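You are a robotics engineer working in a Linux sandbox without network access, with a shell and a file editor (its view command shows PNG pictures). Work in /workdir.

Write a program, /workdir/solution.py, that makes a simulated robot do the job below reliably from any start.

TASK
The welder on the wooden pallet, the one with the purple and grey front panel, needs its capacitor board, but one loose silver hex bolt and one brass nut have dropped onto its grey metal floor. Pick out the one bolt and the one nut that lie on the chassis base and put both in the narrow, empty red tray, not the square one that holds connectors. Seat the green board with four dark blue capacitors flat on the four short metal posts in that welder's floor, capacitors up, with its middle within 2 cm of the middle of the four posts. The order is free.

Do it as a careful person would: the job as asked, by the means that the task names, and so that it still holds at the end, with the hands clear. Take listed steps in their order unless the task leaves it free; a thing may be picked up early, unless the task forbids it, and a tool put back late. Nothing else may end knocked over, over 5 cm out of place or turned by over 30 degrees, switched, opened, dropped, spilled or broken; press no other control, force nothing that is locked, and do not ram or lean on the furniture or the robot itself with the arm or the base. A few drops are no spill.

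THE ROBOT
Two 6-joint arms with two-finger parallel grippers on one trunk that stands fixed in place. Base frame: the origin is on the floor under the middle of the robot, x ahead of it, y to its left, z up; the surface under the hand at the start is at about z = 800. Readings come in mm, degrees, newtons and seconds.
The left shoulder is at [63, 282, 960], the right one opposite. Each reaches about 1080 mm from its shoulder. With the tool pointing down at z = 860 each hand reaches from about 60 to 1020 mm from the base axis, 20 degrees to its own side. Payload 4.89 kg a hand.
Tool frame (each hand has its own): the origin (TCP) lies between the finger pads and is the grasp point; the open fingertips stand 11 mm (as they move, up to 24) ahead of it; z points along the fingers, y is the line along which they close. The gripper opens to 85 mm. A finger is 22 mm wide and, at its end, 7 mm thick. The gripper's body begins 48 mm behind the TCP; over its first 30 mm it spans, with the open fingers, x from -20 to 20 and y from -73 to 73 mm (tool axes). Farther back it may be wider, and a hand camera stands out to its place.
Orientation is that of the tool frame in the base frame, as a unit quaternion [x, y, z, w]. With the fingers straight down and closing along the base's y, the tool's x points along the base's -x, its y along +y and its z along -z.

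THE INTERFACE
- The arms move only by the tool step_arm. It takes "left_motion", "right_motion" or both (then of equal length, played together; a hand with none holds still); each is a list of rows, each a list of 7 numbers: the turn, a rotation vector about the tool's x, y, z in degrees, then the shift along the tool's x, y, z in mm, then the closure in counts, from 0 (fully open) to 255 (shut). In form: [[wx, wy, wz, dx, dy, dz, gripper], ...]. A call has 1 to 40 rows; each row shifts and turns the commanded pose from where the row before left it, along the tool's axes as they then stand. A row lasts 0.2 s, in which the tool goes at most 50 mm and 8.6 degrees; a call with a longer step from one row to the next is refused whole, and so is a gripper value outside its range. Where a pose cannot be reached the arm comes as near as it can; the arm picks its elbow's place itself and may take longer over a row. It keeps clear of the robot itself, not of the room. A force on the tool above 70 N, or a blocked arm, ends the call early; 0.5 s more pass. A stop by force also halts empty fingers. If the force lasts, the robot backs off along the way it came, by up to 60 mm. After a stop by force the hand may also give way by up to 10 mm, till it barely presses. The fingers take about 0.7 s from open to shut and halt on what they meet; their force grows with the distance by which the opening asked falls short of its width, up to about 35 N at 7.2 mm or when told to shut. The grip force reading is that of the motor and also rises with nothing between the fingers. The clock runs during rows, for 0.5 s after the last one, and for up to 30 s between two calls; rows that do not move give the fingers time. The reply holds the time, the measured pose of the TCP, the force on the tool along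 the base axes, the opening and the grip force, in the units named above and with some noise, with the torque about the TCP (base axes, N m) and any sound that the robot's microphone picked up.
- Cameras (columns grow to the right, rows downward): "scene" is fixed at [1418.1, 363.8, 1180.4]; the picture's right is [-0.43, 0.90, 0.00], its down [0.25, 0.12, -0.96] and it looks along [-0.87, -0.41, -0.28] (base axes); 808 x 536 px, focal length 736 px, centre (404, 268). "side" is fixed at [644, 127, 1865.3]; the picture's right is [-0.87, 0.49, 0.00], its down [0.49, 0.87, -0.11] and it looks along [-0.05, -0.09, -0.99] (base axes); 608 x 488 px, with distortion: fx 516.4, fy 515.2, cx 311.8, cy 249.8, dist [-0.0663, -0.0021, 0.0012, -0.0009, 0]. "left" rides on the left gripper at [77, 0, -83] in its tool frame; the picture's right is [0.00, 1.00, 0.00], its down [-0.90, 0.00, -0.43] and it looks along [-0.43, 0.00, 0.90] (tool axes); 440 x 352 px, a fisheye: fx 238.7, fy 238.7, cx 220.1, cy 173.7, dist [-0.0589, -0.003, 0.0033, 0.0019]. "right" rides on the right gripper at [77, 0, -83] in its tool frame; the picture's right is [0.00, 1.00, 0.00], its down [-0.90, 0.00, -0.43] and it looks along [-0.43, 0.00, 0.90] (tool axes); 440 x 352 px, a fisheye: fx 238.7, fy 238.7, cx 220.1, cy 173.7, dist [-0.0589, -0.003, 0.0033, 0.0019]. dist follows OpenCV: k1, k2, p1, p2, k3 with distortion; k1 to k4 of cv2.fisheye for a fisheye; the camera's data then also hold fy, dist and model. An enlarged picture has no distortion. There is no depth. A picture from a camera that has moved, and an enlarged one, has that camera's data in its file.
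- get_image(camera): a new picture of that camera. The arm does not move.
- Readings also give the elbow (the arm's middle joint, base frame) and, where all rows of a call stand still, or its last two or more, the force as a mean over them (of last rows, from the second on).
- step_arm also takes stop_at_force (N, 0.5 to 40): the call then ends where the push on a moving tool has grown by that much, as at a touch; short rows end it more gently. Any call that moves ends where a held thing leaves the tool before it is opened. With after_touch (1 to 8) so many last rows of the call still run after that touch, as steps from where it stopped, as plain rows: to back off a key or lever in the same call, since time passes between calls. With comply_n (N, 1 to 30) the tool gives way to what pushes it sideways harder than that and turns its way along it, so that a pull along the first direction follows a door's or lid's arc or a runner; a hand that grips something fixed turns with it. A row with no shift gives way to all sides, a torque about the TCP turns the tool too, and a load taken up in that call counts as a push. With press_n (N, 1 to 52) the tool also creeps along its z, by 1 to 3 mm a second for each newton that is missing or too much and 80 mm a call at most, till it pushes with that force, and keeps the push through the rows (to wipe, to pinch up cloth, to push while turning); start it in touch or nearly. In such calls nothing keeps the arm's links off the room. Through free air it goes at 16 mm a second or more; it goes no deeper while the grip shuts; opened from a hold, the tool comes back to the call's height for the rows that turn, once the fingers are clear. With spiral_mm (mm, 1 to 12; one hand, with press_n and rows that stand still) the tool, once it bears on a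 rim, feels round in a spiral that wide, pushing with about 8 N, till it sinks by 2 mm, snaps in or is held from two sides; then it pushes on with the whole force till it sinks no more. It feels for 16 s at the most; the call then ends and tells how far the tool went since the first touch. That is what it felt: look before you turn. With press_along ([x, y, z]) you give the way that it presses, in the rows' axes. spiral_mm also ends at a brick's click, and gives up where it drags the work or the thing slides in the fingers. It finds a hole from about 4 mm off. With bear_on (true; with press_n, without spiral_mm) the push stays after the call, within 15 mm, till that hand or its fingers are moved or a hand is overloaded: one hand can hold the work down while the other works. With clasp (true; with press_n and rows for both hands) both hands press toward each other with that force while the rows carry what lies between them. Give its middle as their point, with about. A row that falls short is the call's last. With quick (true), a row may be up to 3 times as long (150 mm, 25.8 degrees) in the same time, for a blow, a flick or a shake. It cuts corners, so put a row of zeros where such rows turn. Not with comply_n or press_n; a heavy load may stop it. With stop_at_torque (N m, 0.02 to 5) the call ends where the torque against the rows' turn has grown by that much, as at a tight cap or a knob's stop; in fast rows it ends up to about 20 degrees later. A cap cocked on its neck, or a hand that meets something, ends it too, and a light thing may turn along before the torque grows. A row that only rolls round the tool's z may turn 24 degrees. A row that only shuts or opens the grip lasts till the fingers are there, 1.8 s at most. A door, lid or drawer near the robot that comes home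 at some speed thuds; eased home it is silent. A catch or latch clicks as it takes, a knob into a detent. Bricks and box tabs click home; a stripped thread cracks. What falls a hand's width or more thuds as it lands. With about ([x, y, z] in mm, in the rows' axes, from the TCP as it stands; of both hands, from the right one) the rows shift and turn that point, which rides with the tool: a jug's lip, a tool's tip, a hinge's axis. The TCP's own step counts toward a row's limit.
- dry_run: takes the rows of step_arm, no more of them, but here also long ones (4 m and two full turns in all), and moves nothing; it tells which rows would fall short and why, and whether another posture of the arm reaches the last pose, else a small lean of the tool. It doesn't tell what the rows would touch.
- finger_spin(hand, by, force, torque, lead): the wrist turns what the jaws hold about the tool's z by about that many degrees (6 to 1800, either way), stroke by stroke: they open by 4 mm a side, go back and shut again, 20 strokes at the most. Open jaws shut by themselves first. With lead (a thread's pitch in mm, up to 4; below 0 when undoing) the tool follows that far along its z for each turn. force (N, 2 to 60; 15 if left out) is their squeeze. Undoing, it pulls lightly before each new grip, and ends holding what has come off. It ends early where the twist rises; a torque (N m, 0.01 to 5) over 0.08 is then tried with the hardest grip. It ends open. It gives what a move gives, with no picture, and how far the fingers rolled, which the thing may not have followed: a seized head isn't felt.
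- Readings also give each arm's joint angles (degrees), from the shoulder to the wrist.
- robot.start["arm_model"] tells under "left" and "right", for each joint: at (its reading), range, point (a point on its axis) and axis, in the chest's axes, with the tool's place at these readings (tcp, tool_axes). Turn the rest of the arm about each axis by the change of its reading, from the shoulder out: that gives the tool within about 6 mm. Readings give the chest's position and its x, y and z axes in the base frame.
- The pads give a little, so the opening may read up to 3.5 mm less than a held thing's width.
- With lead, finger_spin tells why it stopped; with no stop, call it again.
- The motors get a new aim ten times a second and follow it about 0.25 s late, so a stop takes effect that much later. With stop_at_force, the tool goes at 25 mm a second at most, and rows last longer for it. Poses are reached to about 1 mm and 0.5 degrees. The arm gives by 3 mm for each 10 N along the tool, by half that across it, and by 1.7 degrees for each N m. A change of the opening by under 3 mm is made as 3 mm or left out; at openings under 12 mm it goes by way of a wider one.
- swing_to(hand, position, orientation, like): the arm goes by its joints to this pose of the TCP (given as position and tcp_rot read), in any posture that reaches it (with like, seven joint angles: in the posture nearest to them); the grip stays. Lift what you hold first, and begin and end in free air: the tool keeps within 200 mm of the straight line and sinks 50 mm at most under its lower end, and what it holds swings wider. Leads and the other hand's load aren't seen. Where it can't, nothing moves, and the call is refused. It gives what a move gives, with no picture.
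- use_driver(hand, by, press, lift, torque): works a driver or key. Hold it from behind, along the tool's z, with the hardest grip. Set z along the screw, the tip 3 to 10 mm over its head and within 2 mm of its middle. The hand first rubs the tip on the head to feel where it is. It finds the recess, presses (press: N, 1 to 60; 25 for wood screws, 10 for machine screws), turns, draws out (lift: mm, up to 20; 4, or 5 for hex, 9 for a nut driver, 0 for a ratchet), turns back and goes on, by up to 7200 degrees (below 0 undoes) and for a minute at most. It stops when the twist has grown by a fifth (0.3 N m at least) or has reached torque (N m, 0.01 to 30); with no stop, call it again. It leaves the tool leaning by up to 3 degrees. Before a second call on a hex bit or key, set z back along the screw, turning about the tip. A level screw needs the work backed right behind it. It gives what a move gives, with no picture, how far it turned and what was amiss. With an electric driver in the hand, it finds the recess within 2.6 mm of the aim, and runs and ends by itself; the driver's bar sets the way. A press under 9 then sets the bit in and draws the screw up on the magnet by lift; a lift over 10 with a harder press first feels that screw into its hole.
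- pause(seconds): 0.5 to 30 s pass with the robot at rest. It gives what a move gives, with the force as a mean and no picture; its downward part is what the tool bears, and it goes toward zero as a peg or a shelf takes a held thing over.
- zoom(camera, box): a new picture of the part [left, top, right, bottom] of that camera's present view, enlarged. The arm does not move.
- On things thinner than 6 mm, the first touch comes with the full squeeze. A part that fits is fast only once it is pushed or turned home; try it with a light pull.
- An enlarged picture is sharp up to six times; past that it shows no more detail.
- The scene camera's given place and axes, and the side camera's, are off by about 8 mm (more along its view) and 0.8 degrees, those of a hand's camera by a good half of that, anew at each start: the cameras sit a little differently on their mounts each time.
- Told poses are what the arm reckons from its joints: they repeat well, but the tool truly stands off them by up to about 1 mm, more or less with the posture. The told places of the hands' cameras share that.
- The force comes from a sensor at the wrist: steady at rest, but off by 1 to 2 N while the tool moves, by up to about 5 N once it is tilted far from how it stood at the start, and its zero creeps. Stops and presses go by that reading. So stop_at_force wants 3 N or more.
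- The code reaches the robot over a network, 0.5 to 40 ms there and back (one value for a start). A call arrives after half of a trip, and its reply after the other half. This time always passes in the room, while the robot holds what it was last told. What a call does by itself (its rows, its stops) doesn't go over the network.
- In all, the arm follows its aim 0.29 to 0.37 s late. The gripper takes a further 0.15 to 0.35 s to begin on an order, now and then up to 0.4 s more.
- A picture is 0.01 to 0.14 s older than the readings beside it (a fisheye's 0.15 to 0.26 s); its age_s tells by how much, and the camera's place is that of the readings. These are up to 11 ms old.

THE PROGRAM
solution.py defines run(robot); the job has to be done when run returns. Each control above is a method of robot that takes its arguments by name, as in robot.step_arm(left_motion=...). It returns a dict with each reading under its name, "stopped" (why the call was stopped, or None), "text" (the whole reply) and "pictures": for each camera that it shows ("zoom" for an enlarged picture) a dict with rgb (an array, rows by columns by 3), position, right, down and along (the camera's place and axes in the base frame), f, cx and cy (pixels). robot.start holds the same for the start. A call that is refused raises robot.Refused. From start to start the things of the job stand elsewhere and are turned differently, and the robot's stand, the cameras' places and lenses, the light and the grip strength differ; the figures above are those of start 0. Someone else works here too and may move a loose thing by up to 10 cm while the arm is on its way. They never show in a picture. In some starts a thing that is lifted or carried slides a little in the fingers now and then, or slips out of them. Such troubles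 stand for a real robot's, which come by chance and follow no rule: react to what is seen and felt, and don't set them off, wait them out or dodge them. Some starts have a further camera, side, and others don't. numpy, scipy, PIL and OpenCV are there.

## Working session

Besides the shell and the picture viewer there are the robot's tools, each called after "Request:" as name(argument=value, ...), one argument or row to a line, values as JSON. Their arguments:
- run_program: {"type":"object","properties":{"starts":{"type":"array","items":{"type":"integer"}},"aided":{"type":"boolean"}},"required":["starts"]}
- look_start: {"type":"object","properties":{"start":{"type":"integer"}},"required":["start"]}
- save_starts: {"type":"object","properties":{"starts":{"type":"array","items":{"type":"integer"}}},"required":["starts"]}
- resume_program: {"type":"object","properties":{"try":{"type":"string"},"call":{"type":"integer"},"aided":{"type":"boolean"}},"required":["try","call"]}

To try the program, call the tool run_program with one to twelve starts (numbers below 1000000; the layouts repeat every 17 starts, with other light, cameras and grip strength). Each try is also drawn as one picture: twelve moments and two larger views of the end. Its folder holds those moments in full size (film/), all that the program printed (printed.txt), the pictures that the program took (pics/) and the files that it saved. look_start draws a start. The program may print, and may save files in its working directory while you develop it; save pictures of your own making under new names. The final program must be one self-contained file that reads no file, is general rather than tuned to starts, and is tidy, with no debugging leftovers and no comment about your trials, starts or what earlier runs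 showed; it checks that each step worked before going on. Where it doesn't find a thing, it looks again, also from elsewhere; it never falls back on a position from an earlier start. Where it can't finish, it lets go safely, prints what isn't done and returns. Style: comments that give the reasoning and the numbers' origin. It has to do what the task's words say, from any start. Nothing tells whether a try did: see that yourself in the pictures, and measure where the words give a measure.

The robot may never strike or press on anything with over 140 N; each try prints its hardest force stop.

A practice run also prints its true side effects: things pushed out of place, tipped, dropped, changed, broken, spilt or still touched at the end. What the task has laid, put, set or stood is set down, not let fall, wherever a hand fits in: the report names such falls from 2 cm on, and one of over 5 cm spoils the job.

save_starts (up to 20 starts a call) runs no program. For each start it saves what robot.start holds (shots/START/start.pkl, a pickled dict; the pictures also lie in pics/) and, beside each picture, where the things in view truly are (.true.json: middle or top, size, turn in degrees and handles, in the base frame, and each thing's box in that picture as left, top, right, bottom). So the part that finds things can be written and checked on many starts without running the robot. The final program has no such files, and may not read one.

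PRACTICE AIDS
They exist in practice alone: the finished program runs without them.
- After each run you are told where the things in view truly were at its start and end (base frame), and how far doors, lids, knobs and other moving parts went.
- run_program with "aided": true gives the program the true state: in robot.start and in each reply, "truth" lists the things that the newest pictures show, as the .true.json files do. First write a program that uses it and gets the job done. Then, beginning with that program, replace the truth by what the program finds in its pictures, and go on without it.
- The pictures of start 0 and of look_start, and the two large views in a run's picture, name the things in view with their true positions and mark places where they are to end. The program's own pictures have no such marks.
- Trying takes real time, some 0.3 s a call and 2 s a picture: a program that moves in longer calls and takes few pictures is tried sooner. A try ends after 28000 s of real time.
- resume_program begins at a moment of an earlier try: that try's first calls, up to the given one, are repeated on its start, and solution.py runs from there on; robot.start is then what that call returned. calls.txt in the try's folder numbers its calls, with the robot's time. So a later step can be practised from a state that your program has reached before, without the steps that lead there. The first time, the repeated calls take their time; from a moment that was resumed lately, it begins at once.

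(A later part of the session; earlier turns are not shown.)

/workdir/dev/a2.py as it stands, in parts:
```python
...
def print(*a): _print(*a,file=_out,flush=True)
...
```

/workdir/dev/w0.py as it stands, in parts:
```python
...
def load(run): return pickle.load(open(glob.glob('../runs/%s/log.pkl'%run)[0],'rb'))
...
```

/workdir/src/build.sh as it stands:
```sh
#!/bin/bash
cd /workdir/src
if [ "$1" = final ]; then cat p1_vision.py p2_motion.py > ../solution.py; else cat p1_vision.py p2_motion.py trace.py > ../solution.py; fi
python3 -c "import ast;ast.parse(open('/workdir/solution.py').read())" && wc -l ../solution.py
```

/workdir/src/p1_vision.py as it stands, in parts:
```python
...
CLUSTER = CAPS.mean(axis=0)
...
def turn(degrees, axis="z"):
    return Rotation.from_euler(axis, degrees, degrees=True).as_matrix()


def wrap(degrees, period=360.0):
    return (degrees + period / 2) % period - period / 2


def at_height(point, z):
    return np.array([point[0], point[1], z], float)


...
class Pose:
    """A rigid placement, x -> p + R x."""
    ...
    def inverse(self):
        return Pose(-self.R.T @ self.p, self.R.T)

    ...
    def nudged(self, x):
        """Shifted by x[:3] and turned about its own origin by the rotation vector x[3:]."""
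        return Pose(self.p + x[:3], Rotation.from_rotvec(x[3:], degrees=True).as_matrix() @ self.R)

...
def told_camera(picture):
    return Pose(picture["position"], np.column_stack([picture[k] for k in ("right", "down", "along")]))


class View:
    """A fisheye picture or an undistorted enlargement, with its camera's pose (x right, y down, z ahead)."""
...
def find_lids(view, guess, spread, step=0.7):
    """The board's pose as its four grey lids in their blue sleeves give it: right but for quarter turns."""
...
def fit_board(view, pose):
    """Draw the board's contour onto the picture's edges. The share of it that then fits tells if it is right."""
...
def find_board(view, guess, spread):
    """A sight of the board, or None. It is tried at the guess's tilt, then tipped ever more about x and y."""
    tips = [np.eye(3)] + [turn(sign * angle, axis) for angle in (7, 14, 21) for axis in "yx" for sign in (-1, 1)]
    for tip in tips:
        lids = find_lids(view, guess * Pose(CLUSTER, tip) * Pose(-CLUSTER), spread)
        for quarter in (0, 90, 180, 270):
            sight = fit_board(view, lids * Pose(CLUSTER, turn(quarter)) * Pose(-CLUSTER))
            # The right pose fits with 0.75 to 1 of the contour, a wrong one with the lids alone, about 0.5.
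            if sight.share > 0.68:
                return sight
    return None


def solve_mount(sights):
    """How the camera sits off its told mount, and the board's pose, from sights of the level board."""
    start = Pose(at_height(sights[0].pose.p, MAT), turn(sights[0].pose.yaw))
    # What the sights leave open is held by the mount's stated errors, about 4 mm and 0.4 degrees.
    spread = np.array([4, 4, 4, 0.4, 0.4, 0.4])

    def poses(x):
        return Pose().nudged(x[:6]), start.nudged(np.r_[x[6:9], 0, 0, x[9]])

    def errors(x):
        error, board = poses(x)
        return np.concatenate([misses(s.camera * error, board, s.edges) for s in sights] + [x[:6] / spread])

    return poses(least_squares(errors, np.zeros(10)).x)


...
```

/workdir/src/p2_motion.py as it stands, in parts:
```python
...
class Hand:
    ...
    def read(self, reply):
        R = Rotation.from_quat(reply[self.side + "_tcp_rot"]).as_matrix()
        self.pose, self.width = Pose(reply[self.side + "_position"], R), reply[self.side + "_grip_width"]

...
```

View /tmp/m.png

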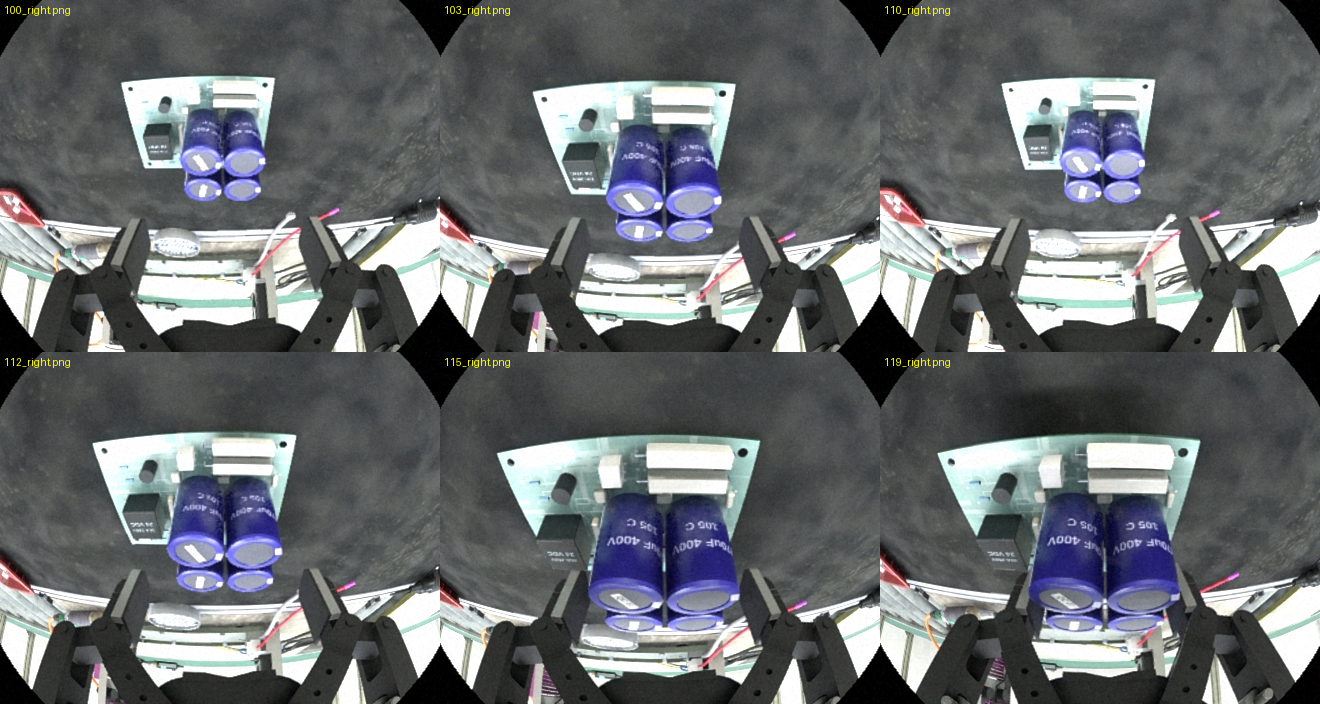

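```bash
cd /workdir && cat > /tmp/t/end4.py <<'EOF'
exec(open('/tmp/t/end.py').read().split('# start:')[0])
from multiprocessing import Pool
cv2.setNumThreads(1)
def view(f,err=S.Pose()):
    d=json.load(open(f[:-4]+'.json')); d['rgb']=np.array(Image.open(f).convert('RGB')); return S.View(d,S.told_camera(d)*err)
TR={}
for L in range(17):
    for f in glob.glob(f'shots/{L}/pics/*.true.json'):
        for t in json.load(open(f))['things']: TR[L,t['name']]=np.array(t.get('centre',t.get('top')),float)
def job(r):
    s=int(r.split('start')[1]); g=S.Pose(S.at_height(TR[s%17,'capacitor board'],800))
    Z=sorted(glob.glob(r+'/pics/*zoom.png')); si=[S.find_board(view(f),g,25) for f in Z[1:4]]
    if not all(si): return s,None
    err,b=S.solve_mount(si); out=[]; rng=np.random.default_rng(s)
    for f in sorted(glob.glob(r+'/pics/*right.png'))[1:]:
        v=view(f,err); d=b.inverse()(v.camera.p)
        if not(-150<d[0]<-30 and -10<d[1]<50 and d[2]<190): continue
        if d[2]<100 and out and out[-1][0]<100: break
        if out and out[-1][0]<100: break
        res=[]
        for k in range(6):
            q=b.nudged(np.r_[rng.normal(0,1,2),rng.normal(0,.7),rng.normal(0,.4,3)])
            l=S.find_lids(v,q,20); dy=S.wrap(l.yaw-b.yaw,90)
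            res.append((S.fit_board(v,l*S.Pose(S.CLUSTER,S.turn(b.yaw+dy-l.yaw))*S.Pose(-S.CLUSTER)).share,S.fit_board(v,q).share,np.linalg.norm(l(S.CLUSTER)-b(S.CLUSTER)),abs(dy)))
        a=np.array(res); out.append((int(d[2]),round(a[:,0].min(),2),round(a[:,1].min(),2),round(a[:,2].max(),1),round(a[:,3].max())))
    return s,[tuple(float(x) for x in o) for o in out]
rs=[r for r in sorted(glob.glob('runs/01[478]_start*')) if int(r.split('start')[1]) in (6804,5104,5108,3408,5109,6801,6806,6812,6814,6816,5111,6815)]
with Pool(2) as P:
    print('height, worst share from lids, worst share direct, lids off mm, deg')
    for s,o in P.map(job,rs): print(s,o)
EOF
timeout 560 python3 /tmp/t/end4.py
```

```text
height, worst share from lids, worst share direct, lids off mm, deg
3408 [(174.0, 0.86, 0.85, 2.6, 0.0), (127.0, 0.94, 0.95, 2.7, 0.0), (92.0, 0.47, 0.88, 7.5, 3.0)]
5104 [(168.0, 0.87, 0.87, 2.1, 1.0), (120.0, 0.95, 0.94, 1.9, 0.0), (85.0, 0.87, 0.87, 6.5, 3.0)]
5108 [(174.0, 0.85, 0.84, 1.2, 1.0), (127.0, 0.86, 0.86, 2.6, 0.0), (92.0, 0.89, 0.89, 3.7, 1.0)]
5109 [(187.0, 0.73, 0.76, 1.8, 1.0), (139.0, 0.83, 0.83, 2.2, 1.0), (105.0, 0.88, 0.88, 3.0, 1.0), (146.0, 0.29, 0.29, 37.7, 15.0)]
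5111 [(189.0, 0.84, 0.85, 1.4, 1.0), (140.0, 0.93, 0.92, 2.1, 1.0), (105.0, 0.92, 0.92, 4.7, 3.0), (147.0, 0.18, 0.21, 38.5, 18.0)]
6801 [(143.0, 0.83, 0.83, 1.8, 1.0), (110.0, 0.94, 0.94, 2.1, 2.0), (151.0, 0.16, 0.2, 39.7, 24.0)]
6804 [(173.0, 0.79, 0.8, 2.2, 1.0), (125.0, 0.48, 0.86, 5.9, 0.0), (172.0, 0.74, 0.73, 5.6, 1.0), (124.0, 0.89, 0.89, 1.9, 0.0), (89.0, 0.89, 0.89, 3.4, 2.0)]
6806 [(179.0, 0.87, 0.87, 2.0, 0.0), (132.0, 0.9, 0.9, 1.9, 1.0), (96.0, 0.92, 0.92, 1.7, 3.0)]
6812 [(181.0, 0.8, 0.8, 1.4, 1.0), (134.0, 0.83, 0.82, 1.5, 1.0), (98.0, 0.89, 0.88, 3.5, 1.0)]
6814 [(185.0, 0.83, 0.83, 1.5, 1.0), (140.0, 0.92, 0.92, 2.1, 2.0), (104.0, 0.96, 0.96, 1.6, 1.0), (145.0, 0.26, 0.32, 44.9, 44.0)]
6815 [(176.0, 0.79, 0.77, 2.3, 1.0), (129.0, 0.94, 0.94, 1.9, 0.0), (94.0, 0.9, 0.9, 2.1, 2.0)]
6816 [(142.0, 0.96, 0.96, 2.5, 1.0), (106.0, 0.95, 0.95, 2.9, 0.0), (149.0, 0.2, 0.23, 37.7, 18.0)]
```

```bash
cd /workdir/src && python3 - <<'EOF'
s=open('p1_vision.py').read()
a=s[s.index('    for tip in tips:\n'):s.index('def solve_mount')]
b='''    for tip in tips:
        # Seen at a slant, the lids give the place less well than a good guess does, so the fit begins at both.
        tipped = guess * Pose(CLUSTER, tip) * Pose(-CLUSTER)
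        lids = find_lids(view, tipped, spread)
        poses = [tipped] + [lids * Pose(CLUSTER, turn(quarter)) * Pose(-CLUSTER) for quarter in (0, 90, 180, 270)]
        sight = max((fit_board(view, pose) for pose in poses), key=lambda fit: fit.share)
        # The right pose fits with 0.75 to 1 of the contour, a wrong one with the lids alone, about 0.5.
        if sight.share > 0.68:
            return sight
    return None


'''
open('p1_vision.py','w').write(s.replace(a,b))
EOF
./build.sh final && cp ../solution.py ../final_019.py && diff ../final_018.py ../solution.py | head -30; awk 'length > 120' ../solution.py | wc -l; md5sum ../solution.py
```

```text
1079 ../solution.py
266,271c266,273
<         lids = find_lids(view, guess * Pose(CLUSTER, tip) * Pose(-CLUSTER), spread)
<         for quarter in (0, 90, 180, 270):
<             sight = fit_board(view, lids * Pose(CLUSTER, turn(quarter)) * Pose(-CLUSTER))
<             # The right pose fits with 0.75 to 1 of the contour, a wrong one with the lids alone, about 0.5.
<             if sight.share > 0.68:
<                 return sight
---
>         # Seen at a slant, the lids give the place less well than a good guess does, so the fit begins at both.
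>         tipped = guess * Pose(CLUSTER, tip) * Pose(-CLUSTER)
>         lids = find_lids(view, tipped, spread)
>         poses = [tipped] + [lids * Pose(CLUSTER, turn(quarter)) * Pose(-CLUSTER) for quarter in (0, 90, 180, 270)]
>         sight = max((fit_board(view, pose) for pose in poses), key=lambda fit: fit.share)
>         # The right pose fits with 0.75 to 1 of the contour, a wrong one with the lids alone, about 0.5.
>         if sight.share > 0.68:
>             return sight
0
ea3a75b2ad11d70c6431c20cf9773f5d  ../solution.py
```

Request:
run_program(
  starts=[8502,8503,8504,8505,8507,8508,8509,8511,8500,8514],
)

```text
start 8502: the program ran to its end; ended at 365 s after 177 calls; force stops 0; side effects: none; picture: runs/019_start8502/film.png
truly, at the start (base frame, mm): hex bolt middle [897.0, -97.0, 814.0], turned -90.0 degrees; red bolt tray middle [639.0, 416.0, 811.0], turned -155.0 degrees; brass nut middle [906.0, -152.0, 813.0], turned -90.0 degrees; capacitor board middle [505.0, 88.0, 825.0], turned -90.0 degrees; welder chassis board standoffs top [911.0, -116.0, 820.0], turned -86.0 degrees; spade terminal middle [708.0, 112.0, 803.0], turned 134.0 degrees; driver bit middle [794.0, -214.0, 818.0], slid to 0.0 (shut 0.0, open 3.0); spare black air screwdriver middle [734.0, 326.0, 821.0], turned 0.0 degrees; connector housing middle [678.0, -436.0, 808.0], turned -56.0 degrees; screw dish middle [787.0, -136.0, 810.0], turned -90.0 degrees; current knob middle [887.0, -296.0, 960.0], turned to 0.0 degrees (shut -135.0, open 135.0); connector housing middle [712.0, -436.0, 808.0], turned 44.0 degrees; red connector tray middle [695.0, -452.0, 811.0], turned -88.0 degrees; sleeved lead connector middle [712.0, 39.0, 803.0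], turned 162.0 degrees; current twisted wires middle [920.0, -278.0, 1015.0]; connector housing middle [678.0, -470.0, 808.0], turned -25.0 degrees
truly, at the end (base frame, mm): hex bolt middle [625.0, 432.0, 808.0], turned -83.0 degrees; red bolt tray middle [639.0, 416.0, 811.0], turned -155.0 degrees; brass nut middle [647.0, 400.0, 807.0], turned -26.0 degrees; capacitor board middle [911.0, -116.0, 845.0], turned -86.0 degrees; welder chassis board standoffs top [911.0, -116.0, 820.0], turned -86.0 degrees; hand brush middle [360.0, 770.0, 839.0], turned -86.0 degrees; small screw middle [760.0, -151.0, 811.0], turned -96.0 degrees; small screw middle [760.0, -144.0, 811.0], turned 82.0 degrees; small screw middle [760.0, -136.0, 811.0], turned -136.0 degrees; small screw middle [767.0, -162.0, 811.0], turned 82.0 degrees; small screw middle [767.0, -155.0, 811.0], turned -115.0 degrees; small screw middle [760.0, -129.0, 811.0], turned 46.0 degrees; small screw middle [767.0, -148.0, 811.0], turned -112.0 degrees; small screw middle [760.0, -121.0, 811.0], turned -99.0 degrees
truly, parts that move: driver bit slides from 0 (shut) to 3 (open) mm: 0 at the start, 0 to 0 on the way, 0 at the end; current knob turns from -135 (shut) to 135 (open) degrees: 0 at the start, 0 to 0 on the way, -0 at the end; left pallet stop turns from 0 (shut) to 175 (open) degrees: -0 at the start, -0 to -0 on the way, -0 at the end; fan rotor turns from 0 (shut) to 360 (open) degrees: -0 at the start, -0 to -0 on the way, -0 at the end; breaker toggle turns from -25 (shut) to 25 (open) degrees: -25 at the start, -25 to -25 on the way, -25 at the end; bare chassis fan rotor turns from 0 (shut) to 360 (open) degrees: -0 at the start, -0 to -0 on the way, -0 at the end; bare chassis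 breaker toggle turns from -25 (shut) to 25 (open) degrees: -25 at the start, -25 to -25 on the way, -25 at the end; conveyor roller 11 turns from 0 (shut) to 360 (open) degrees: 0 at the start, 0 to 0 on the way, 0 at the end
the nut and the bolt are in the narrow tray, and the board is seated

start 8503: the program ran to its end; ended at 229 s after 124 calls; force stops 0; side effects: none; picture: runs/019_start8503/film.png
truly, at the start (base frame, mm): hex bolt middle [897.0, -97.0, 814.0], turned -90.0 degrees; red bolt tray middle [635.0, 13.0, 811.0], turned 84.0 degrees; brass nut middle [906.0, -152.0, 813.0], turned -90.0 degrees; capacitor board middle [454.0, 87.0, 825.0], turned -90.0 degrees; welder chassis board standoffs top [911.0, -116.0, 820.0], turned -86.0 degrees; spade terminal middle [708.0, 112.0, 803.0], turned 134.0 degrees; left pallet stop middle [809.0, 217.0, 800.0], turned to -0.0 degrees (shut 0.0, open 175.0); spare black air screwdriver middle [734.0, 326.0, 821.0], turned 0.0 degrees; sleeved lead connector middle [712.0, 39.0, 803.0], turned 162.0 degrees; red lead middle [789.0, 46.0, 817.0]; sleeved lead middle [797.0, 19.0, 814.0]; fan rotor middle [905.0, 22.0, 923.0], turned to -0.0 degrees (shut 0.0, open 360.0); breaker toggle middle [905.0, 47.0, 838.0], turned to -25.0 degrees (shut -25.0, open 25.0); welder chassis middle [908.0, -112.0, 910.0], turned -86.0 degrees; current knob middle [887.0, -296.0, 960.0], turned to 0.0 degrees (shut -135.0, open 135.0); current twisted wires middle [920.0, -278.0, 1015.0]
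truly, at the end (base frame, mm): hex bolt middle [610.0, 11.0, 808.0], turned -58.0 degrees; red bolt tray middle [635.0, 13.0, 811.0], turned 84.0 degrees; brass nut middle [653.0, 9.0, 807.0], turned -61.0 degrees; capacitor board middle [910.0, -116.0, 845.0], turned -86.0 degrees; welder chassis board standoffs top [911.0, -116.0, 820.0], turned -86.0 degrees; hand brush middle [360.0, 770.0, 839.0], turned -86.0 degrees; small screw middle [760.0, -151.0, 811.0], turned -96.0 degrees; small screw middle [760.0, -144.0, 811.0], turned 82.0 degrees; small screw middle [760.0, -136.0, 811.0], turned -136.0 degrees; small screw middle [767.0, -162.0, 811.0], turned 82.0 degrees; small screw middle [767.0, -155.0, 811.0], turned -115.0 degrees; small screw middle [760.0, -129.0, 811.0], turned 46.0 degrees; small screw middle [767.0, -148.0, 811.0], turned -112.0 degrees
truly, parts that move: left pallet stop turns from 0 (shut) to 175 (open) degrees: -0 at the start, -0 to -0 on the way, -0 at the end; fan rotor turns from 0 (shut) to 360 (open) degrees: -0 at the start, -0 to -0 on the way, -0 at the end; breaker toggle turns from -25 (shut) to 25 (open) degrees: -25 at the start, -25 to -25 on the way, -25 at the end; current knob turns from -135 (shut) to 135 (open) degrees: 0 at the start, 0 to 0 on the way, 0 at the end; driver bit slides from 0 (shut) to 3 (open) mm: 0 at the start, 0 to 0 on the way, 0 at the end; arc force knob turns from -135 (shut) to 135 (open) degrees: 0 at the start, 0 to 0 on the way, 0 at the end
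setback: the board isn't where it was
the nut and the bolt are in the narrow tray, and the board is seated

start 8504: the program ran to its end; ended at 218 s after 115 calls; force stops 0; side effects: none; picture: runs/019_start8504/film.png
truly, at the start (base frame, mm): hex bolt middle [947.0, -97.0, 814.0], turned -90.0 degrees; red bolt tray middle [553.0, 348.0, 811.0], turned 24.0 degrees; brass nut middle [956.0, -152.0, 813.0], turned -90.0 degrees; capacitor board middle [606.0, -84.0, 825.0], turned -90.0 degrees; welder chassis board standoffs top [961.0, -116.0, 820.0], turned -86.0 degrees; spade terminal middle [758.0, 112.0, 803.0], turned 134.0 degrees; spare black air screwdriver middle [784.0, 326.0, 821.0], turned 0.0 degrees; sleeved lead connector middle [762.0, 39.0, 803.0], turned 162.0 degrees; left pallet stop middle [859.0, 217.0, 800.0], turned to -0.0 degrees (shut 0.0, open 175.0); red lead middle [839.0, 46.0, 817.0]; driver bit middle [844.0, -214.0, 818.0], slid to 0.0 (shut 0.0, open 3.0); screw dish middle [837.0, -136.0, 810.0], turned -90.0 degrees; sleeved lead middle [847.0, 19.0, 814.0]; connector housing middle [728.0, -436.0, 808.0], turned -56.0 degrees; fan rotor middle [955.0, 22.0, 923.0], turned to -0.0 degrees (shut 0.0, open 360.0)
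truly, at the end (base frame, mm): hex bolt middle [537.0, 356.0, 808.0], turned -41.0 degrees; red bolt tray middle [553.0, 348.0, 811.0], turned 24.0 degrees; brass nut middle [557.0, 327.0, 807.0], turned -40.0 degrees; capacitor board middle [960.0, -116.0, 845.0], turned -86.0 degrees; welder chassis board standoffs top [961.0, -116.0, 820.0], turned -86.0 degrees; hand brush middle [410.0, 770.0, 839.0], turned -86.0 degrees
truly, parts that move: left pallet stop turns from 0 (shut) to 175 (open) degrees: -0 at the start, -0 to -0 on the way, -0 at the end; driver bit slides from 0 (shut) to 3 (open) mm: 0 at the start, 0 to 0 on the way, 0 at the end; fan rotor turns from 0 (shut) to 360 (open) degrees: -0 at the start, -0 to -0 on the way, -0 at the end; breaker toggle turns from -25 (shut) to 25 (open) degrees: -25 at the start, -25 to -25 on the way, -25 at the end
the nut and the bolt are in the narrow tray, and the board is seated

start 8505: the program ran to its end; ended at 220 s after 115 calls; force stops 0; side effects: none; picture: runs/019_start8505/film.png
truly, at the start (base frame, mm): hex bolt middle [947.0, -97.0, 814.0], turned -90.0 degrees; red bolt tray middle [613.0, 244.0, 811.0], turned 145.0 degrees; brass nut middle [956.0, -152.0, 813.0], turned -90.0 degrees; capacitor board middle [503.0, -40.0, 825.0], turned -90.0 degrees; welder chassis board standoffs top [961.0, -116.0, 820.0], turned -86.0 degrees; spade terminal middle [758.0, 112.0, 803.0], turned 134.0 degrees; sleeved lead connector middle [762.0, 39.0, 803.0], turned 162.0 degrees; driver bit middle [844.0, -214.0, 818.0], slid to 0.0 (shut 0.0, open 3.0); connector housing middle [728.0, -436.0, 808.0], turned -56.0 degrees; screw dish middle [837.0, -136.0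, 810.0], turned -90.0 degrees; red lead middle [839.0, 46.0, 817.0]; spare black air screwdriver middle [784.0, 326.0, 821.0], turned 0.0 degrees; connector housing middle [762.0, -436.0, 808.0], turned 44.0 degrees; red connector tray middle [745.0, -452.0, 811.0], turned -88.0 degrees; connector housing middle [728.0, -470.0, 808.0], turned -25.0 degrees; sleeved lead middle [847.0, 19.0, 814.0]
truly, at the end (base frame, mm): hex bolt middle [596.0, 224.0, 808.0], turned -48.0 degrees; red bolt tray middle [613.0, 244.0, 811.0], turned 145.0 degrees; brass nut middle [621.0, 256.0, 807.0], turned -46.0 degrees; capacitor board middle [959.0, -116.0, 845.0], turned -86.0 degrees; welder chassis board standoffs top [961.0, -116.0, 820.0], turned -86.0 degrees; hand brush middle [410.0, 770.0, 839.0], turned -86.0 degrees
truly, parts that move: driver bit slides from 0 (shut) to 3 (open) mm: 0 at the start, 0 to 0 on the way, 0 at the end; current knob turns from -135 (shut) to 135 (open) degrees: 0 at the start, 0 to 0 on the way, 0 at the end; fan rotor turns from 0 (shut) to 360 (open) degrees: -0 at the start, -0 to -0 on the way, -0 at the end; left pallet stop turns from 0 (shut) to 175 (open) degrees: -0 at the start, -0 to -0 on the way, -0 at the end; breaker toggle turns from -25 (shut) to 25 (open) degrees: -25 at the start, -25 to -25 on the way, -25 at the end
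the nut and the bolt are in the narrow tray, and the board is seated

start 8507: the program ran to its end; ended at 245 s after 126 calls; force stops 0; side effects: none; picture: runs/019_start8507/film.png
truly, at the start (base frame, mm): hex bolt middle [847.0, -147.0, 814.0], turned -90.0 degrees; red bolt tray middle [462.0, 284.0, 811.0], turned -63.0 degrees; brass nut middle [856.0, -202.0, 813.0], turned -90.0 degrees; capacitor board middle [363.0, -111.0, 825.0], turned -90.0 degrees; welder chassis board standoffs top [861.0, -166.0, 820.0], turned -86.0 degrees; spare black air screwdriver middle [684.0, 276.0, 821.0], turned 0.0 degrees; spade terminal middle [658.0, 62.0, 803.0], turned 134.0 degrees; left pallet stop middle [759.0, 167.0, 800.0], turned to -0.0 degrees (shut 0.0, open 175.0); sleeved lead connector middle [662.0, -11.0, 803.0], turned 162.0 degrees; red lead middle [739.0, -4.0, 817.0]; current knob middle [837.0, -346.0, 960.0], turned to 0.0 degrees (shut -135.0, open 135.0); current twisted wires middle [870.0, -328.0, 1015.0]; current wire connector middle [869.0, -364.0, 1022.0], turned -105.0 degrees; driver bit middle [744.0, -264.0, 818.0], slid to 0.0 (shut 0.0, open 3.0); connector housing middle [628.0, -486.0, 808.0], turned -56.0 degrees; sleeved lead middle [747.0, -31.0, 814.0]
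truly, at the end (base frame, mm): hex bolt middle [442.0, 270.0, 808.0], turned -37.0 degrees; red bolt tray middle [462.0, 284.0, 811.0], turned -63.0 degrees; brass nut middle [476.0, 290.0, 807.0], turned -39.0 degrees; capacitor board middle [860.0, -166.0, 845.0], turned -87.0 degrees; welder chassis board standoffs top [861.0, -166.0, 820.0], turned -86.0 degrees; hand brush middle [310.0, 720.0, 839.0], turned -86.0 degrees; small screw middle [710.0, -201.0, 811.0], turned -96.0 degrees; small screw middle [710.0, -194.0, 811.0], turned 82.0 degrees; small screw middle [710.0, -186.0, 811.0], turned -136.0 degrees; small screw middle [710.0, -179.0, 811.0], turned 46.0 degrees; small screw middle [710.0, -171.0, 811.0], turned -99.0 degrees; small screw middle [717.0, -212.0, 811.0], turned 82.0 degrees; small screw middle [717.0, -205.0, 811.0], turned -115.0 degrees; small screw middle [717.0, -198.0, 811.0], turned -112.0 degrees; small screw middle [717.0, -190.0, 811.0], turned -9.0 degrees; small screw middle [717.0, -182.0, 811.0], turned 90.0 degrees
truly, parts that move: left pallet stop turns from 0 (shut) to 175 (open) degrees: -0 at the start, -0 to -0 on the way, -0 at the end; current knob turns from -135 (shut) to 135 (open) degrees: 0 at the start, 0 to 0 on the way, 0 at the end; driver bit slides from 0 (shut) to 3 (open) mm: 0 at the start, 0 to 0 on the way, 0 at the end; fan rotor turns from 0 (shut) to 360 (open) degrees: -0 at the start, -0 to -0 on the way, -0 at the end; breaker toggle turns from -25 (shut) to 25 (open) degrees: -25 at the start, -25 to -25 on the way, -25 at the end
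setback: the board isn't where it was
the nut and the bolt are in the narrow tray, and the board is seated

start 8508: the program ran to its end; ended at 226 s after 119 calls; force stops 0; side effects: none; picture: runs/019_start8508/film.png
truly, at the start (base frame, mm): hex bolt middle [947.0, -147.0, 814.0], turned -90.0 degrees; red bolt tray middle [528.0, 247.0, 811.0], turned 151.0 degrees; brass nut middle [956.0, -202.0, 813.0], turned -90.0 degrees; capacitor board middle [613.0, -142.0, 825.0], turned -90.0 degrees; welder chassis board standoffs top [961.0, -166.0, 820.0], turned -86.0 degrees; spare black air screwdriver middle [784.0, 276.0, 821.0], turned 0.0 degrees; sleeved lead connector middle [762.0, -11.0, 803.0], turned 162.0 degrees; left pallet stop middle [859.0, 167.0, 800.0], turned to -0.0 degrees (shut 0.0, open 175.0); red lead middle [839.0, -4.0, 817.0]; sleeved lead middle [847.0, -31.0, 814.0]; connector housing middle [728.0, -486.0, 808.0], turned -56.0 degrees; connector housing middle [728.0, -520.0, 808.0], turned -25.0 degrees; red connector tray middle [745.0, -502.0, 811.0], turned -88.0 degrees
truly, at the end (base frame, mm): hex bolt middle [515.0, 225.0, 808.0], turned -45.0 degrees; red bolt tray middle [528.0, 247.0, 811.0], turned 151.0 degrees; brass nut middle [535.0, 260.0, 807.0], turned -42.0 degrees; capacitor board middle [959.0, -167.0, 845.0], turned -86.0 degrees; welder chassis board standoffs top [961.0, -166.0, 820.0], turned -86.0 degrees; hand brush middle [410.0, 720.0, 839.0], turned -86.0 degrees
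truly, parts that move: left pallet stop turns from 0 (shut) to 175 (open) degrees: -0 at the start, -0 to -0 on the way, -0 at the end; driver bit slides from 0 (shut) to 3 (open) mm: 0 at the start, 0 to 0 on the way, 0 at the end; fan rotor turns from 0 (shut) to 360 (open) degrees: -0 at the start, -0 to -0 on the way, -0 at the end; breaker toggle turns from -25 (shut) to 25 (open) degrees: -25 at the start, -25 to -25 on the way, -25 at the end; current knob turns from -135 (shut) to 135 (open) degrees: 0 at the start, 0 to 0 on the way, 0 at the end; arc force knob turns from -135 (shut) to 135 (open) degrees: 0 at the start, 0 to 0 on the way, 0 at the end
the nut and the bolt are in the narrow tray, and the board is seated

start 8509: the program ran to its end; ended at 274 s after 146 calls; force stops 0; side effects: none; picture: runs/019_start8509/film.png
truly, at the start (base frame, mm): hex bolt middle [847.0, -47.0, 814.0], turned -90.0 degrees; red bolt tray middle [445.0, 331.0, 811.0], turned -55.0 degrees; brass nut middle [856.0, -102.0, 813.0], turned -90.0 degrees; capacitor board middle [394.0, -16.0, 825.0], turned -90.0 degrees; welder chassis board standoffs top [861.0, -66.0, 820.0], turned -86.0 degrees; current knob middle [837.0, -246.0, 960.0], turned to 0.0 degrees (shut -135.0, open 135.0); current wire connector middle [869.0, -264.0, 1022.0], turned -105.0 degrees; current twisted wires middle [870.0, -228.0, 1015.0]; arc force twisted wires middle [903.0, -209.0, 1018.0]; lamp twisted wires middle [893.0, -182.0, 1002.0]; arc force knob middle [904.0, -242.0, 960.0], turned to 0.0 degrees (shut -135.0, open 135.0); arc force wire connector middle [915.0, -194.0, 1054.0], turned -132.0 degrees; welder front panel middle [869.0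, -224.0, 905.0], turned -86.0 degrees; lamp wire connector middle [895.0, -148.0, 1009.0], turned -113.0 degrees; meter twisted wires middle [932.0, -268.0, 1044.0]; driver direction switch middle [822.0, -327.0, 843.0], turned to 0.0 degrees (shut 0.0, open 90.0)
truly, at the end (base frame, mm): hex bolt middle [423.0, 315.0, 808.0], turned -45.0 degrees; red bolt tray middle [445.0, 331.0, 811.0], turned -55.0 degrees; brass nut middle [457.0, 340.0, 807.0], turned -35.0 degrees; capacitor board middle [859.0, -66.0, 845.0], turned -86.0 degrees; welder chassis board standoffs top [861.0, -66.0, 820.0], turned -86.0 degrees; hand brush middle [310.0, 820.0, 839.0], turned -86.0 degrees; current knob middle [837.0, -246.0, 960.0], turned to 0.0 degrees (shut -135.0, open 135.0); connector housing middle [628.0, -386.0, 808.0], turned -56.0 degrees; current wire connector middle [869.0, -264.0, 1022.0], turned -105.0 degrees; current twisted wires middle [870.0, -228.0, 1015.0]; connector housing middle [662.0, -386.0, 808.0], turned 44.0 degrees; red connector tray middle [645.0, -402.0, 811.0], turned -88.0 degrees; connector housing middle [628.0, -420.0, 808.0], turned -25.0 degrees; small screw middle [710.0, -101.0, 811.0], turned -96.0 degrees; driver bit middle [741.0, -166.0, 818.0], slid to 0.0 (shut 0.0, open 3.0); small screw middle [717.0, -112.0, 811.0], turned 82.0 degrees
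truly, parts that move: current knob turns from -135 (shut) to 135 (open) degrees: 0 at the start, 0 to 0 on the way, 0 at the end; arc force knob turns from -135 (shut) to 135 (open) degrees: 0 at the start, 0 to 0 on the way, 0 at the end; driver direction switch turns from 0 (shut) to 90 (open) degrees: 0 at the start, 0 to 0 on the way, 0 at the end; driver bit slides from 0 (shut) to 3 (open) mm: 0 at the start, 0 to 0 on the way, 0 at the end; fan rotor turns from 0 (shut) to 360 (open) degrees: -0 at the start, -0 to -0 on the way, -0 at the end; left pallet stop turns from 0 (shut) to 175 (open) degrees: -0 at the start, -0 to -0 on the way, -0 at the end; breaker toggle turns from -25 (shut) to 25 (open) degrees: -25 at the start, -25 to -25 on the way, -25 at the end
setback: stopped in row 6 (right hand): the held thing left the tool; the commanded pose is now the measured one
setback: stopped in row 7 (right hand): the held thing left the tool; the commanded pose is now the measured one
the nut and the bolt are in the narrow tray, and the board is seated

start 8511: the program ran to its end; ended at 238 s after 131 calls; force stops 0; side effects: none; picture: runs/019_start8511/film.png
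truly, at the start (base frame, mm): hex bolt middle [897.0, -97.0, 814.0], turned -90.0 degrees; red bolt tray middle [495.0, 188.0, 811.0], turned 66.0 degrees; brass nut middle [906.0, -152.0, 813.0], turned -90.0 degrees; capacitor board middle [491.0, -2.0, 825.0], turned -90.0 degrees; welder chassis board standoffs top [911.0, -116.0, 820.0], turned -86.0 degrees; spade terminal middle [708.0, 112.0, 803.0], turned 134.0 degrees; spare black air screwdriver middle [734.0, 326.0, 821.0], turned 0.0 degrees; left pallet stop middle [809.0, 217.0, 800.0], turned to -0.0 degrees (shut 0.0, open 175.0); sleeved lead connector middle [712.0, 39.0, 803.0], turned 162.0 degrees; red lead middle [789.0, 46.0, 817.0]; sleeved lead middle [797.0, 19.0, 814.0]; driver bit middle [794.0, -214.0, 818.0], slid to 0.0 (shut 0.0, open 3.0); fan rotor middle [905.0, 22.0, 923.0], turned to -0.0 degrees (shut 0.0, open 360.0); screw dish middle [787.0, -136.0, 810.0], turned -90.0 degrees; connector housing middle [678.0, -436.0, 808.0], turned -56.0 degrees; connector housing middle [712.0, -436.0, 808.0], turned 44.0 degrees
truly, at the end (base frame, mm): hex bolt middle [473.0, 187.0, 809.0], turned -47.0 degrees; red bolt tray middle [495.0, 188.0, 811.0], turned 66.0 degrees; brass nut middle [509.0, 178.0, 807.0], turned -43.0 degrees; capacitor board middle [909.0, -117.0, 845.0], turned -86.0 degrees; welder chassis board standoffs top [911.0, -116.0, 820.0], turned -86.0 degrees; hand brush middle [360.0, 770.0, 839.0], turned -86.0 degrees; small screw middle [760.0, -151.0, 811.0], turned -96.0 degrees; small screw middle [760.0, -144.0, 811.0], turned 82.0 degrees; small screw middle [760.0, -136.0, 811.0], turned -136.0 degrees; small screw middle [767.0, -162.0,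 811.0], turned 82.0 degrees; small screw middle [767.0, -155.0, 811.0], turned -115.0 degrees; small screw middle [760.0, -129.0, 811.0], turned 46.0 degrees; small screw middle [767.0, -148.0, 811.0], turned -112.0 degrees; small screw middle [760.0, -121.0, 811.0], turned -99.0 degrees
truly, parts that move: left pallet stop turns from 0 (shut) to 175 (open) degrees: -0 at the start, -0 to -0 on the way, -0 at the end; driver bit slides from 0 (shut) to 3 (open) mm: 0 at the start, 0 to 0 on the way, 0 at the end; fan rotor turns from 0 (shut) to 360 (open) degrees: -0 at the start, -0 to -0 on the way, -0 at the end; current knob turns from -135 (shut) to 135 (open) degrees: 0 at the start, 0 to 0 on the way, 0 at the end; breaker toggle turns from -25 (shut) to 25 (open) degrees: -25 at the start, -25 to -25 on the way, -25 at the end; arc force knob turns from -135 (shut) to 135 (open) degrees: 0 at the start, 0 to 0 on the way, 0 at the end
setback: stopped in row 12 (right hand): the held thing left the tool; the commanded pose is now the measured one
the nut and the bolt are in the narrow tray, and the board is seated

start 8500: the program ran to its end; ended at 214 s after 115 calls; force stops 0; side effects: none; picture: runs/019_start8500/film.png
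truly, at the start (base frame, mm): hex bolt middle [897.0, -47.0, 814.0], turned -90.0 degrees; red bolt tray middle [576.0, 268.0, 811.0], turned 93.0 degrees; brass nut middle [906.0, -102.0, 813.0], turned -90.0 degrees; capacitor board middle [486.0, 30.0, 825.0], turned -90.0 degrees; welder chassis board standoffs top [911.0, -66.0, 820.0], turned -86.0 degrees; current knob middle [887.0, -246.0, 960.0], turned to 0.0 degrees (shut -135.0, open 135.0); current wire connector middle [919.0, -264.0, 1022.0], turned -105.0 degrees; spare black air screwdriver middle [734.0, 376.0, 821.0], turned 0.0 degrees; current twisted wires middle [920.0, -228.0, 1015.0]; connector housing middle [678.0, -386.0, 808.0], turned -56.0 degrees; connector housing middle [712.0, -386.0, 808.0], turned 44.0 degrees; red connector tray middle [695.0, -402.0, 811.0], turned -88.0 degrees; connector housing middle [678.0, -420.0, 808.0], turned -25.0 degrees; connector housing middle [712.0, -420.0, 808.0], turned -60.0 degrees; arc force twisted wires middle [953.0, -209.0, 1018.0]; lamp twisted wires middle [943.0, -182.0, 1002.0]
truly, at the end (base frame, mm): hex bolt middle [548.0, 261.0, 808.0], turned -36.0 degrees; red bolt tray middle [576.0, 268.0, 811.0], turned 93.0 degrees; brass nut middle [591.0, 267.0, 807.0], turned -45.0 degrees; capacitor board middle [910.0, -66.0, 845.0], turned -86.0 degrees; welder chassis board standoffs top [911.0, -66.0, 820.0], turned -86.0 degrees; hand brush middle [360.0, 820.0, 839.0], turned -86.0 degrees; connector housing middle [678.0, -386.0, 808.0], turned -56.0 degrees; connector housing middle [678.0, -420.0, 808.0], turned -25.0 degrees; red connector tray middle [695.0, -402.0, 811.0], turned -88.0 degrees; connector housing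 middle [712.0, -386.0, 808.0], turned 44.0 degrees
truly, parts that move: current knob turns from -135 (shut) to 135 (open) degrees: 0 at the start, 0 to 0 on the way, 0 at the end; driver bit slides from 0 (shut) to 3 (open) mm: 0 at the start, 0 to 0 on the way, 0 at the end; left pallet stop turns from 0 (shut) to 175 (open) degrees: -0 at the start, -0 to -0 on the way, -0 at the end; breaker toggle turns from -25 (shut) to 25 (open) degrees: -25 at the start, -25 to -25 on the way, -25 at the end; arc force knob turns from -135 (shut) to 135 (open) degrees: 0 at the start, 0 to 0 on the way, 0 at the end; fan rotor turns from 0 (shut) to 360 (open) degrees: -0 at the start, -0 to -0 on the way, -0 at the end
the nut and the bolt are in the narrow tray, and the board is seated

start 8514: the program ran to its end; ended at 217 s after 114 calls; force stops 0; side effects: none; picture: runs/019_start8514/film.png
truly, at the start (base frame, mm): hex bolt middle [897.0, -147.0, 814.0], turned -90.0 degrees; red bolt tray middle [603.0, 288.0, 811.0], turned 13.0 degrees; brass nut middle [906.0, -202.0, 813.0], turned -90.0 degrees; capacitor board middle [562.0, -28.0, 825.0], turned -90.0 degrees; welder chassis board standoffs top [911.0, -166.0, 820.0], turned -86.0 degrees; current wire connector middle [919.0, -364.0, 1022.0], turned -105.0 degrees; current knob middle [887.0, -346.0, 960.0], turned to 0.0 degrees (shut -135.0, open 135.0); current twisted wires middle [920.0, -328.0, 1015.0]; arc force twisted wires middle [953.0, -309.0, 1018.0]; connector housing middle [678.0, -486.0, 808.0], turned -56.0 degrees; lamp twisted wires middle [943.0, -282.0, 1002.0]; arc force wire connector middle [965.0, -294.0, 1054.0], turned -132.0 degrees; connector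 housing middle [712.0, -486.0, 808.0], turned 44.0 degrees; red connector tray middle [695.0, -502.0, 811.0], turned -88.0 degrees; lamp wire connector middle [944.0, -248.0, 1009.0], turned -113.0 degrees; meter twisted wires middle [982.0, -368.0, 1044.0]
truly, at the end (base frame, mm): hex bolt middle [590.0, 299.0, 808.0], turned -44.0 degrees; red bolt tray middle [603.0, 288.0, 811.0], turned 13.0 degrees; brass nut middle [602.0, 267.0, 807.0], turned -45.0 degrees; capacitor board middle [910.0, -165.0, 845.0], turned -87.0 degrees; welder chassis board standoffs top [911.0, -166.0, 820.0], turned -86.0 degrees; hand brush middle [360.0, 720.0, 839.0], turned -86.0 degrees; small screw middle [760.0, -201.0, 811.0], turned -96.0 degrees; small screw middle [760.0, -194.0, 811.0], turned 82.0 degrees; small screw middle [760.0, -186.0, 811.0], turned -136.0 degrees; small screw middle [760.0, -179.0, 811.0], turned 46.0 degrees; small screw middle [760.0, -171.0, 811.0], turned -99.0 degrees; small screw middle [767.0, -212.0, 811.0], turned 82.0 degrees; small screw middle [767.0, -205.0, 811.0], turned -115.0 degrees; small screw middle [767.0, -198.0, 811.0], turned -112.0 degrees; small screw middle [767.0, -190.0, 811.0], turned -9.0 degrees; small screw middle [767.0, -182.0, 811.0], turned 90.0 degrees
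truly, parts that move: current knob turns from -135 (shut) to 135 (open) degrees: 0 at the start, 0 to 0 on the way, 0 at the end; left pallet stop turns from 0 (shut) to 175 (open) degrees: -0 at the start, -0 to -0 on the way, -0 at the end; fan rotor turns from 0 (shut) to 360 (open) degrees: -0 at the start, -0 to -0 on the way, -0 at the end; breaker toggle turns from -25 (shut) to 25 (open) degrees: -25 at the start, -25 to -25 on the way, -25 at the end; driver bit slides from 0 (shut) to 3 (open) mm: 0 at the start, 0 to 0 on the way, 0 at the end
the nut and the bolt are in the narrow tray, and the board is seated
```

```bash
cd /workdir && md5sum solution.py runs/019_start8514/solution.py && cat > /tmp/t/end5.py <<'EOF'
exec(open('/tmp/t/end.py').read().split('# start:')[0])
E={8502:(639,416,-155,625,432,647,400,911,-116,911,-116),8503:(635,13,84,610,11,653,9,910,-116,911,-116),
8504:(553,348,24,537,356,557,327,960,-116,961,-116),8505:(613,244,145,596,224,621,256,959,-116,961,-116),
8507:(462,284,-63,442,270,476,290,860,-166,861,-166),8508:(528,247,151,515,225,535,260,959,-167,961,-166),
8509:(445,331,-55,423,315,457,340,859,-66,861,-66),8511:(495,188,66,473,187,509,178,909,-117,911,-116),
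8500:(576,268,93,548,261,591,267,910,-66,911,-66),8514:(603,288,13,590,299,602,267,910,-165,911,-166)}
A=[]
for s,e in E.items():
    T=S.Pose((e[0],e[1],0),S.turn(e[2]+90)).inverse()
    A.append([*np.abs(T((e[3],e[4],0))[:2]),*np.abs(T((e[5],e[6],0))[:2]),np.hypot(e[7]-e[9],e[8]-e[10])])
print('worst along/across bolt, nut (limits 52, 34), board offset:',np.max(A,axis=0).round(1))
def view(f):
    d=json.load(open(f[:-4]+'.json')); d['rgb']=np.array(Image.open(f).convert('RGB')); return S.View(d,S.told_camera(d))
for s,c in ((8503,(454,87)),(8507,(363,-111)),(8509,(394,-16)),(8511,(491,-2))):
    out=[]; nparts=0
    for f in sorted(glob.glob(f'runs/019_start{s}/pics/*zoom.png')):
        v=view(f); a=v.camera.R[:,2]; q=v.camera.p+a*(810-v.camera.p[2])/a[2]
        if q[0]<740 and q[1]<170 and 960<v.camera.p[2] and abs(v.camera.p[2]-1050)<35 and int(f.split('/')[-1][:3])>20:
            b=S.find_board(v,S.Pose(S.at_height(q,800)),60)
            if b: out.append((f.split('/')[-1][:3],int(b.pose.p[0]),int(b.pose.p[1])))
    print(s,'start',c,out)
EOF
timeout 560 python3 /tmp/t/end5.py
```

```text
ea3a75b2ad11d70c6431c20cf9773f5d  solution.py
ea3a75b2ad11d70c6431c20cf9773f5d  runs/019_start8514/solution.py
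worst along/across bolt, nut (limits 52, 34), board offset: [28.3 11.4 20.8  5.7  2.2]
8503 start (454, 87) [('025', 457, 93), ('096', 457, 93), ('106', 536, 135)]
8507 start (363, -111) [('027', 365, -106), ('063', 365, -106), ('098', 365, -106), ('108', 364, -187)]
8509 start (394, -16) [('025', 392, -15), ('060', 392, -15), ('095', 392, -14), ('114', 434, -25), ('130', 434, -26)]
8511 start (491, -2) [('025', 492, -3), ('062', 492, -3), ('096', 492, -3), ('115', 623, -87)]
```

View /workdir/runs/019_start8509/film.png

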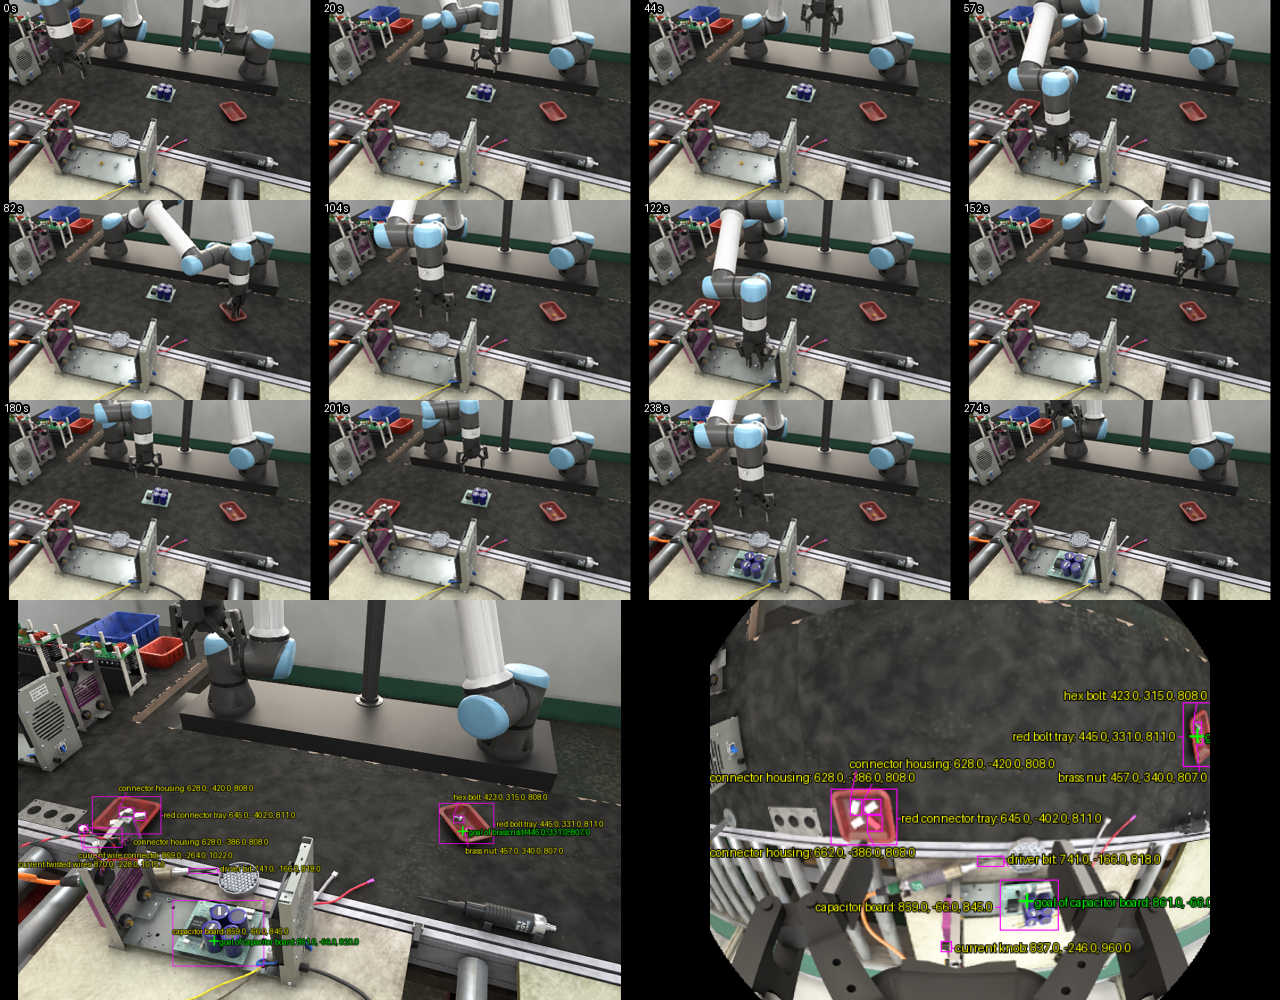

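```bash
cd /workdir && md5sum solution.py final_019.py && python3 -m py_compile solution.py && echo compiles && wc -l solution.py && grep -nE "open\(|pickle|truth|imwrite|imread|np\.load|np\.save|\.json" solution.py; echo "grep rc: $?"; grep -n "^import\|^from" solution.py
```

```text
ea3a75b2ad11d70c6431c20cf9773f5d  solution.py
ea3a75b2ad11d70c6431c20cf9773f5d  final_019.py
compiles
1079 solution.py
grep rc: 1
8:from collections import namedtuple
10:import cv2
11:import numpy as np
12:from scipy.ndimage import gaussian_filter1d, maximum_filter1d
13:from scipy.optimize import least_squares
14:from scipy.spatial.transform import Rotation
```

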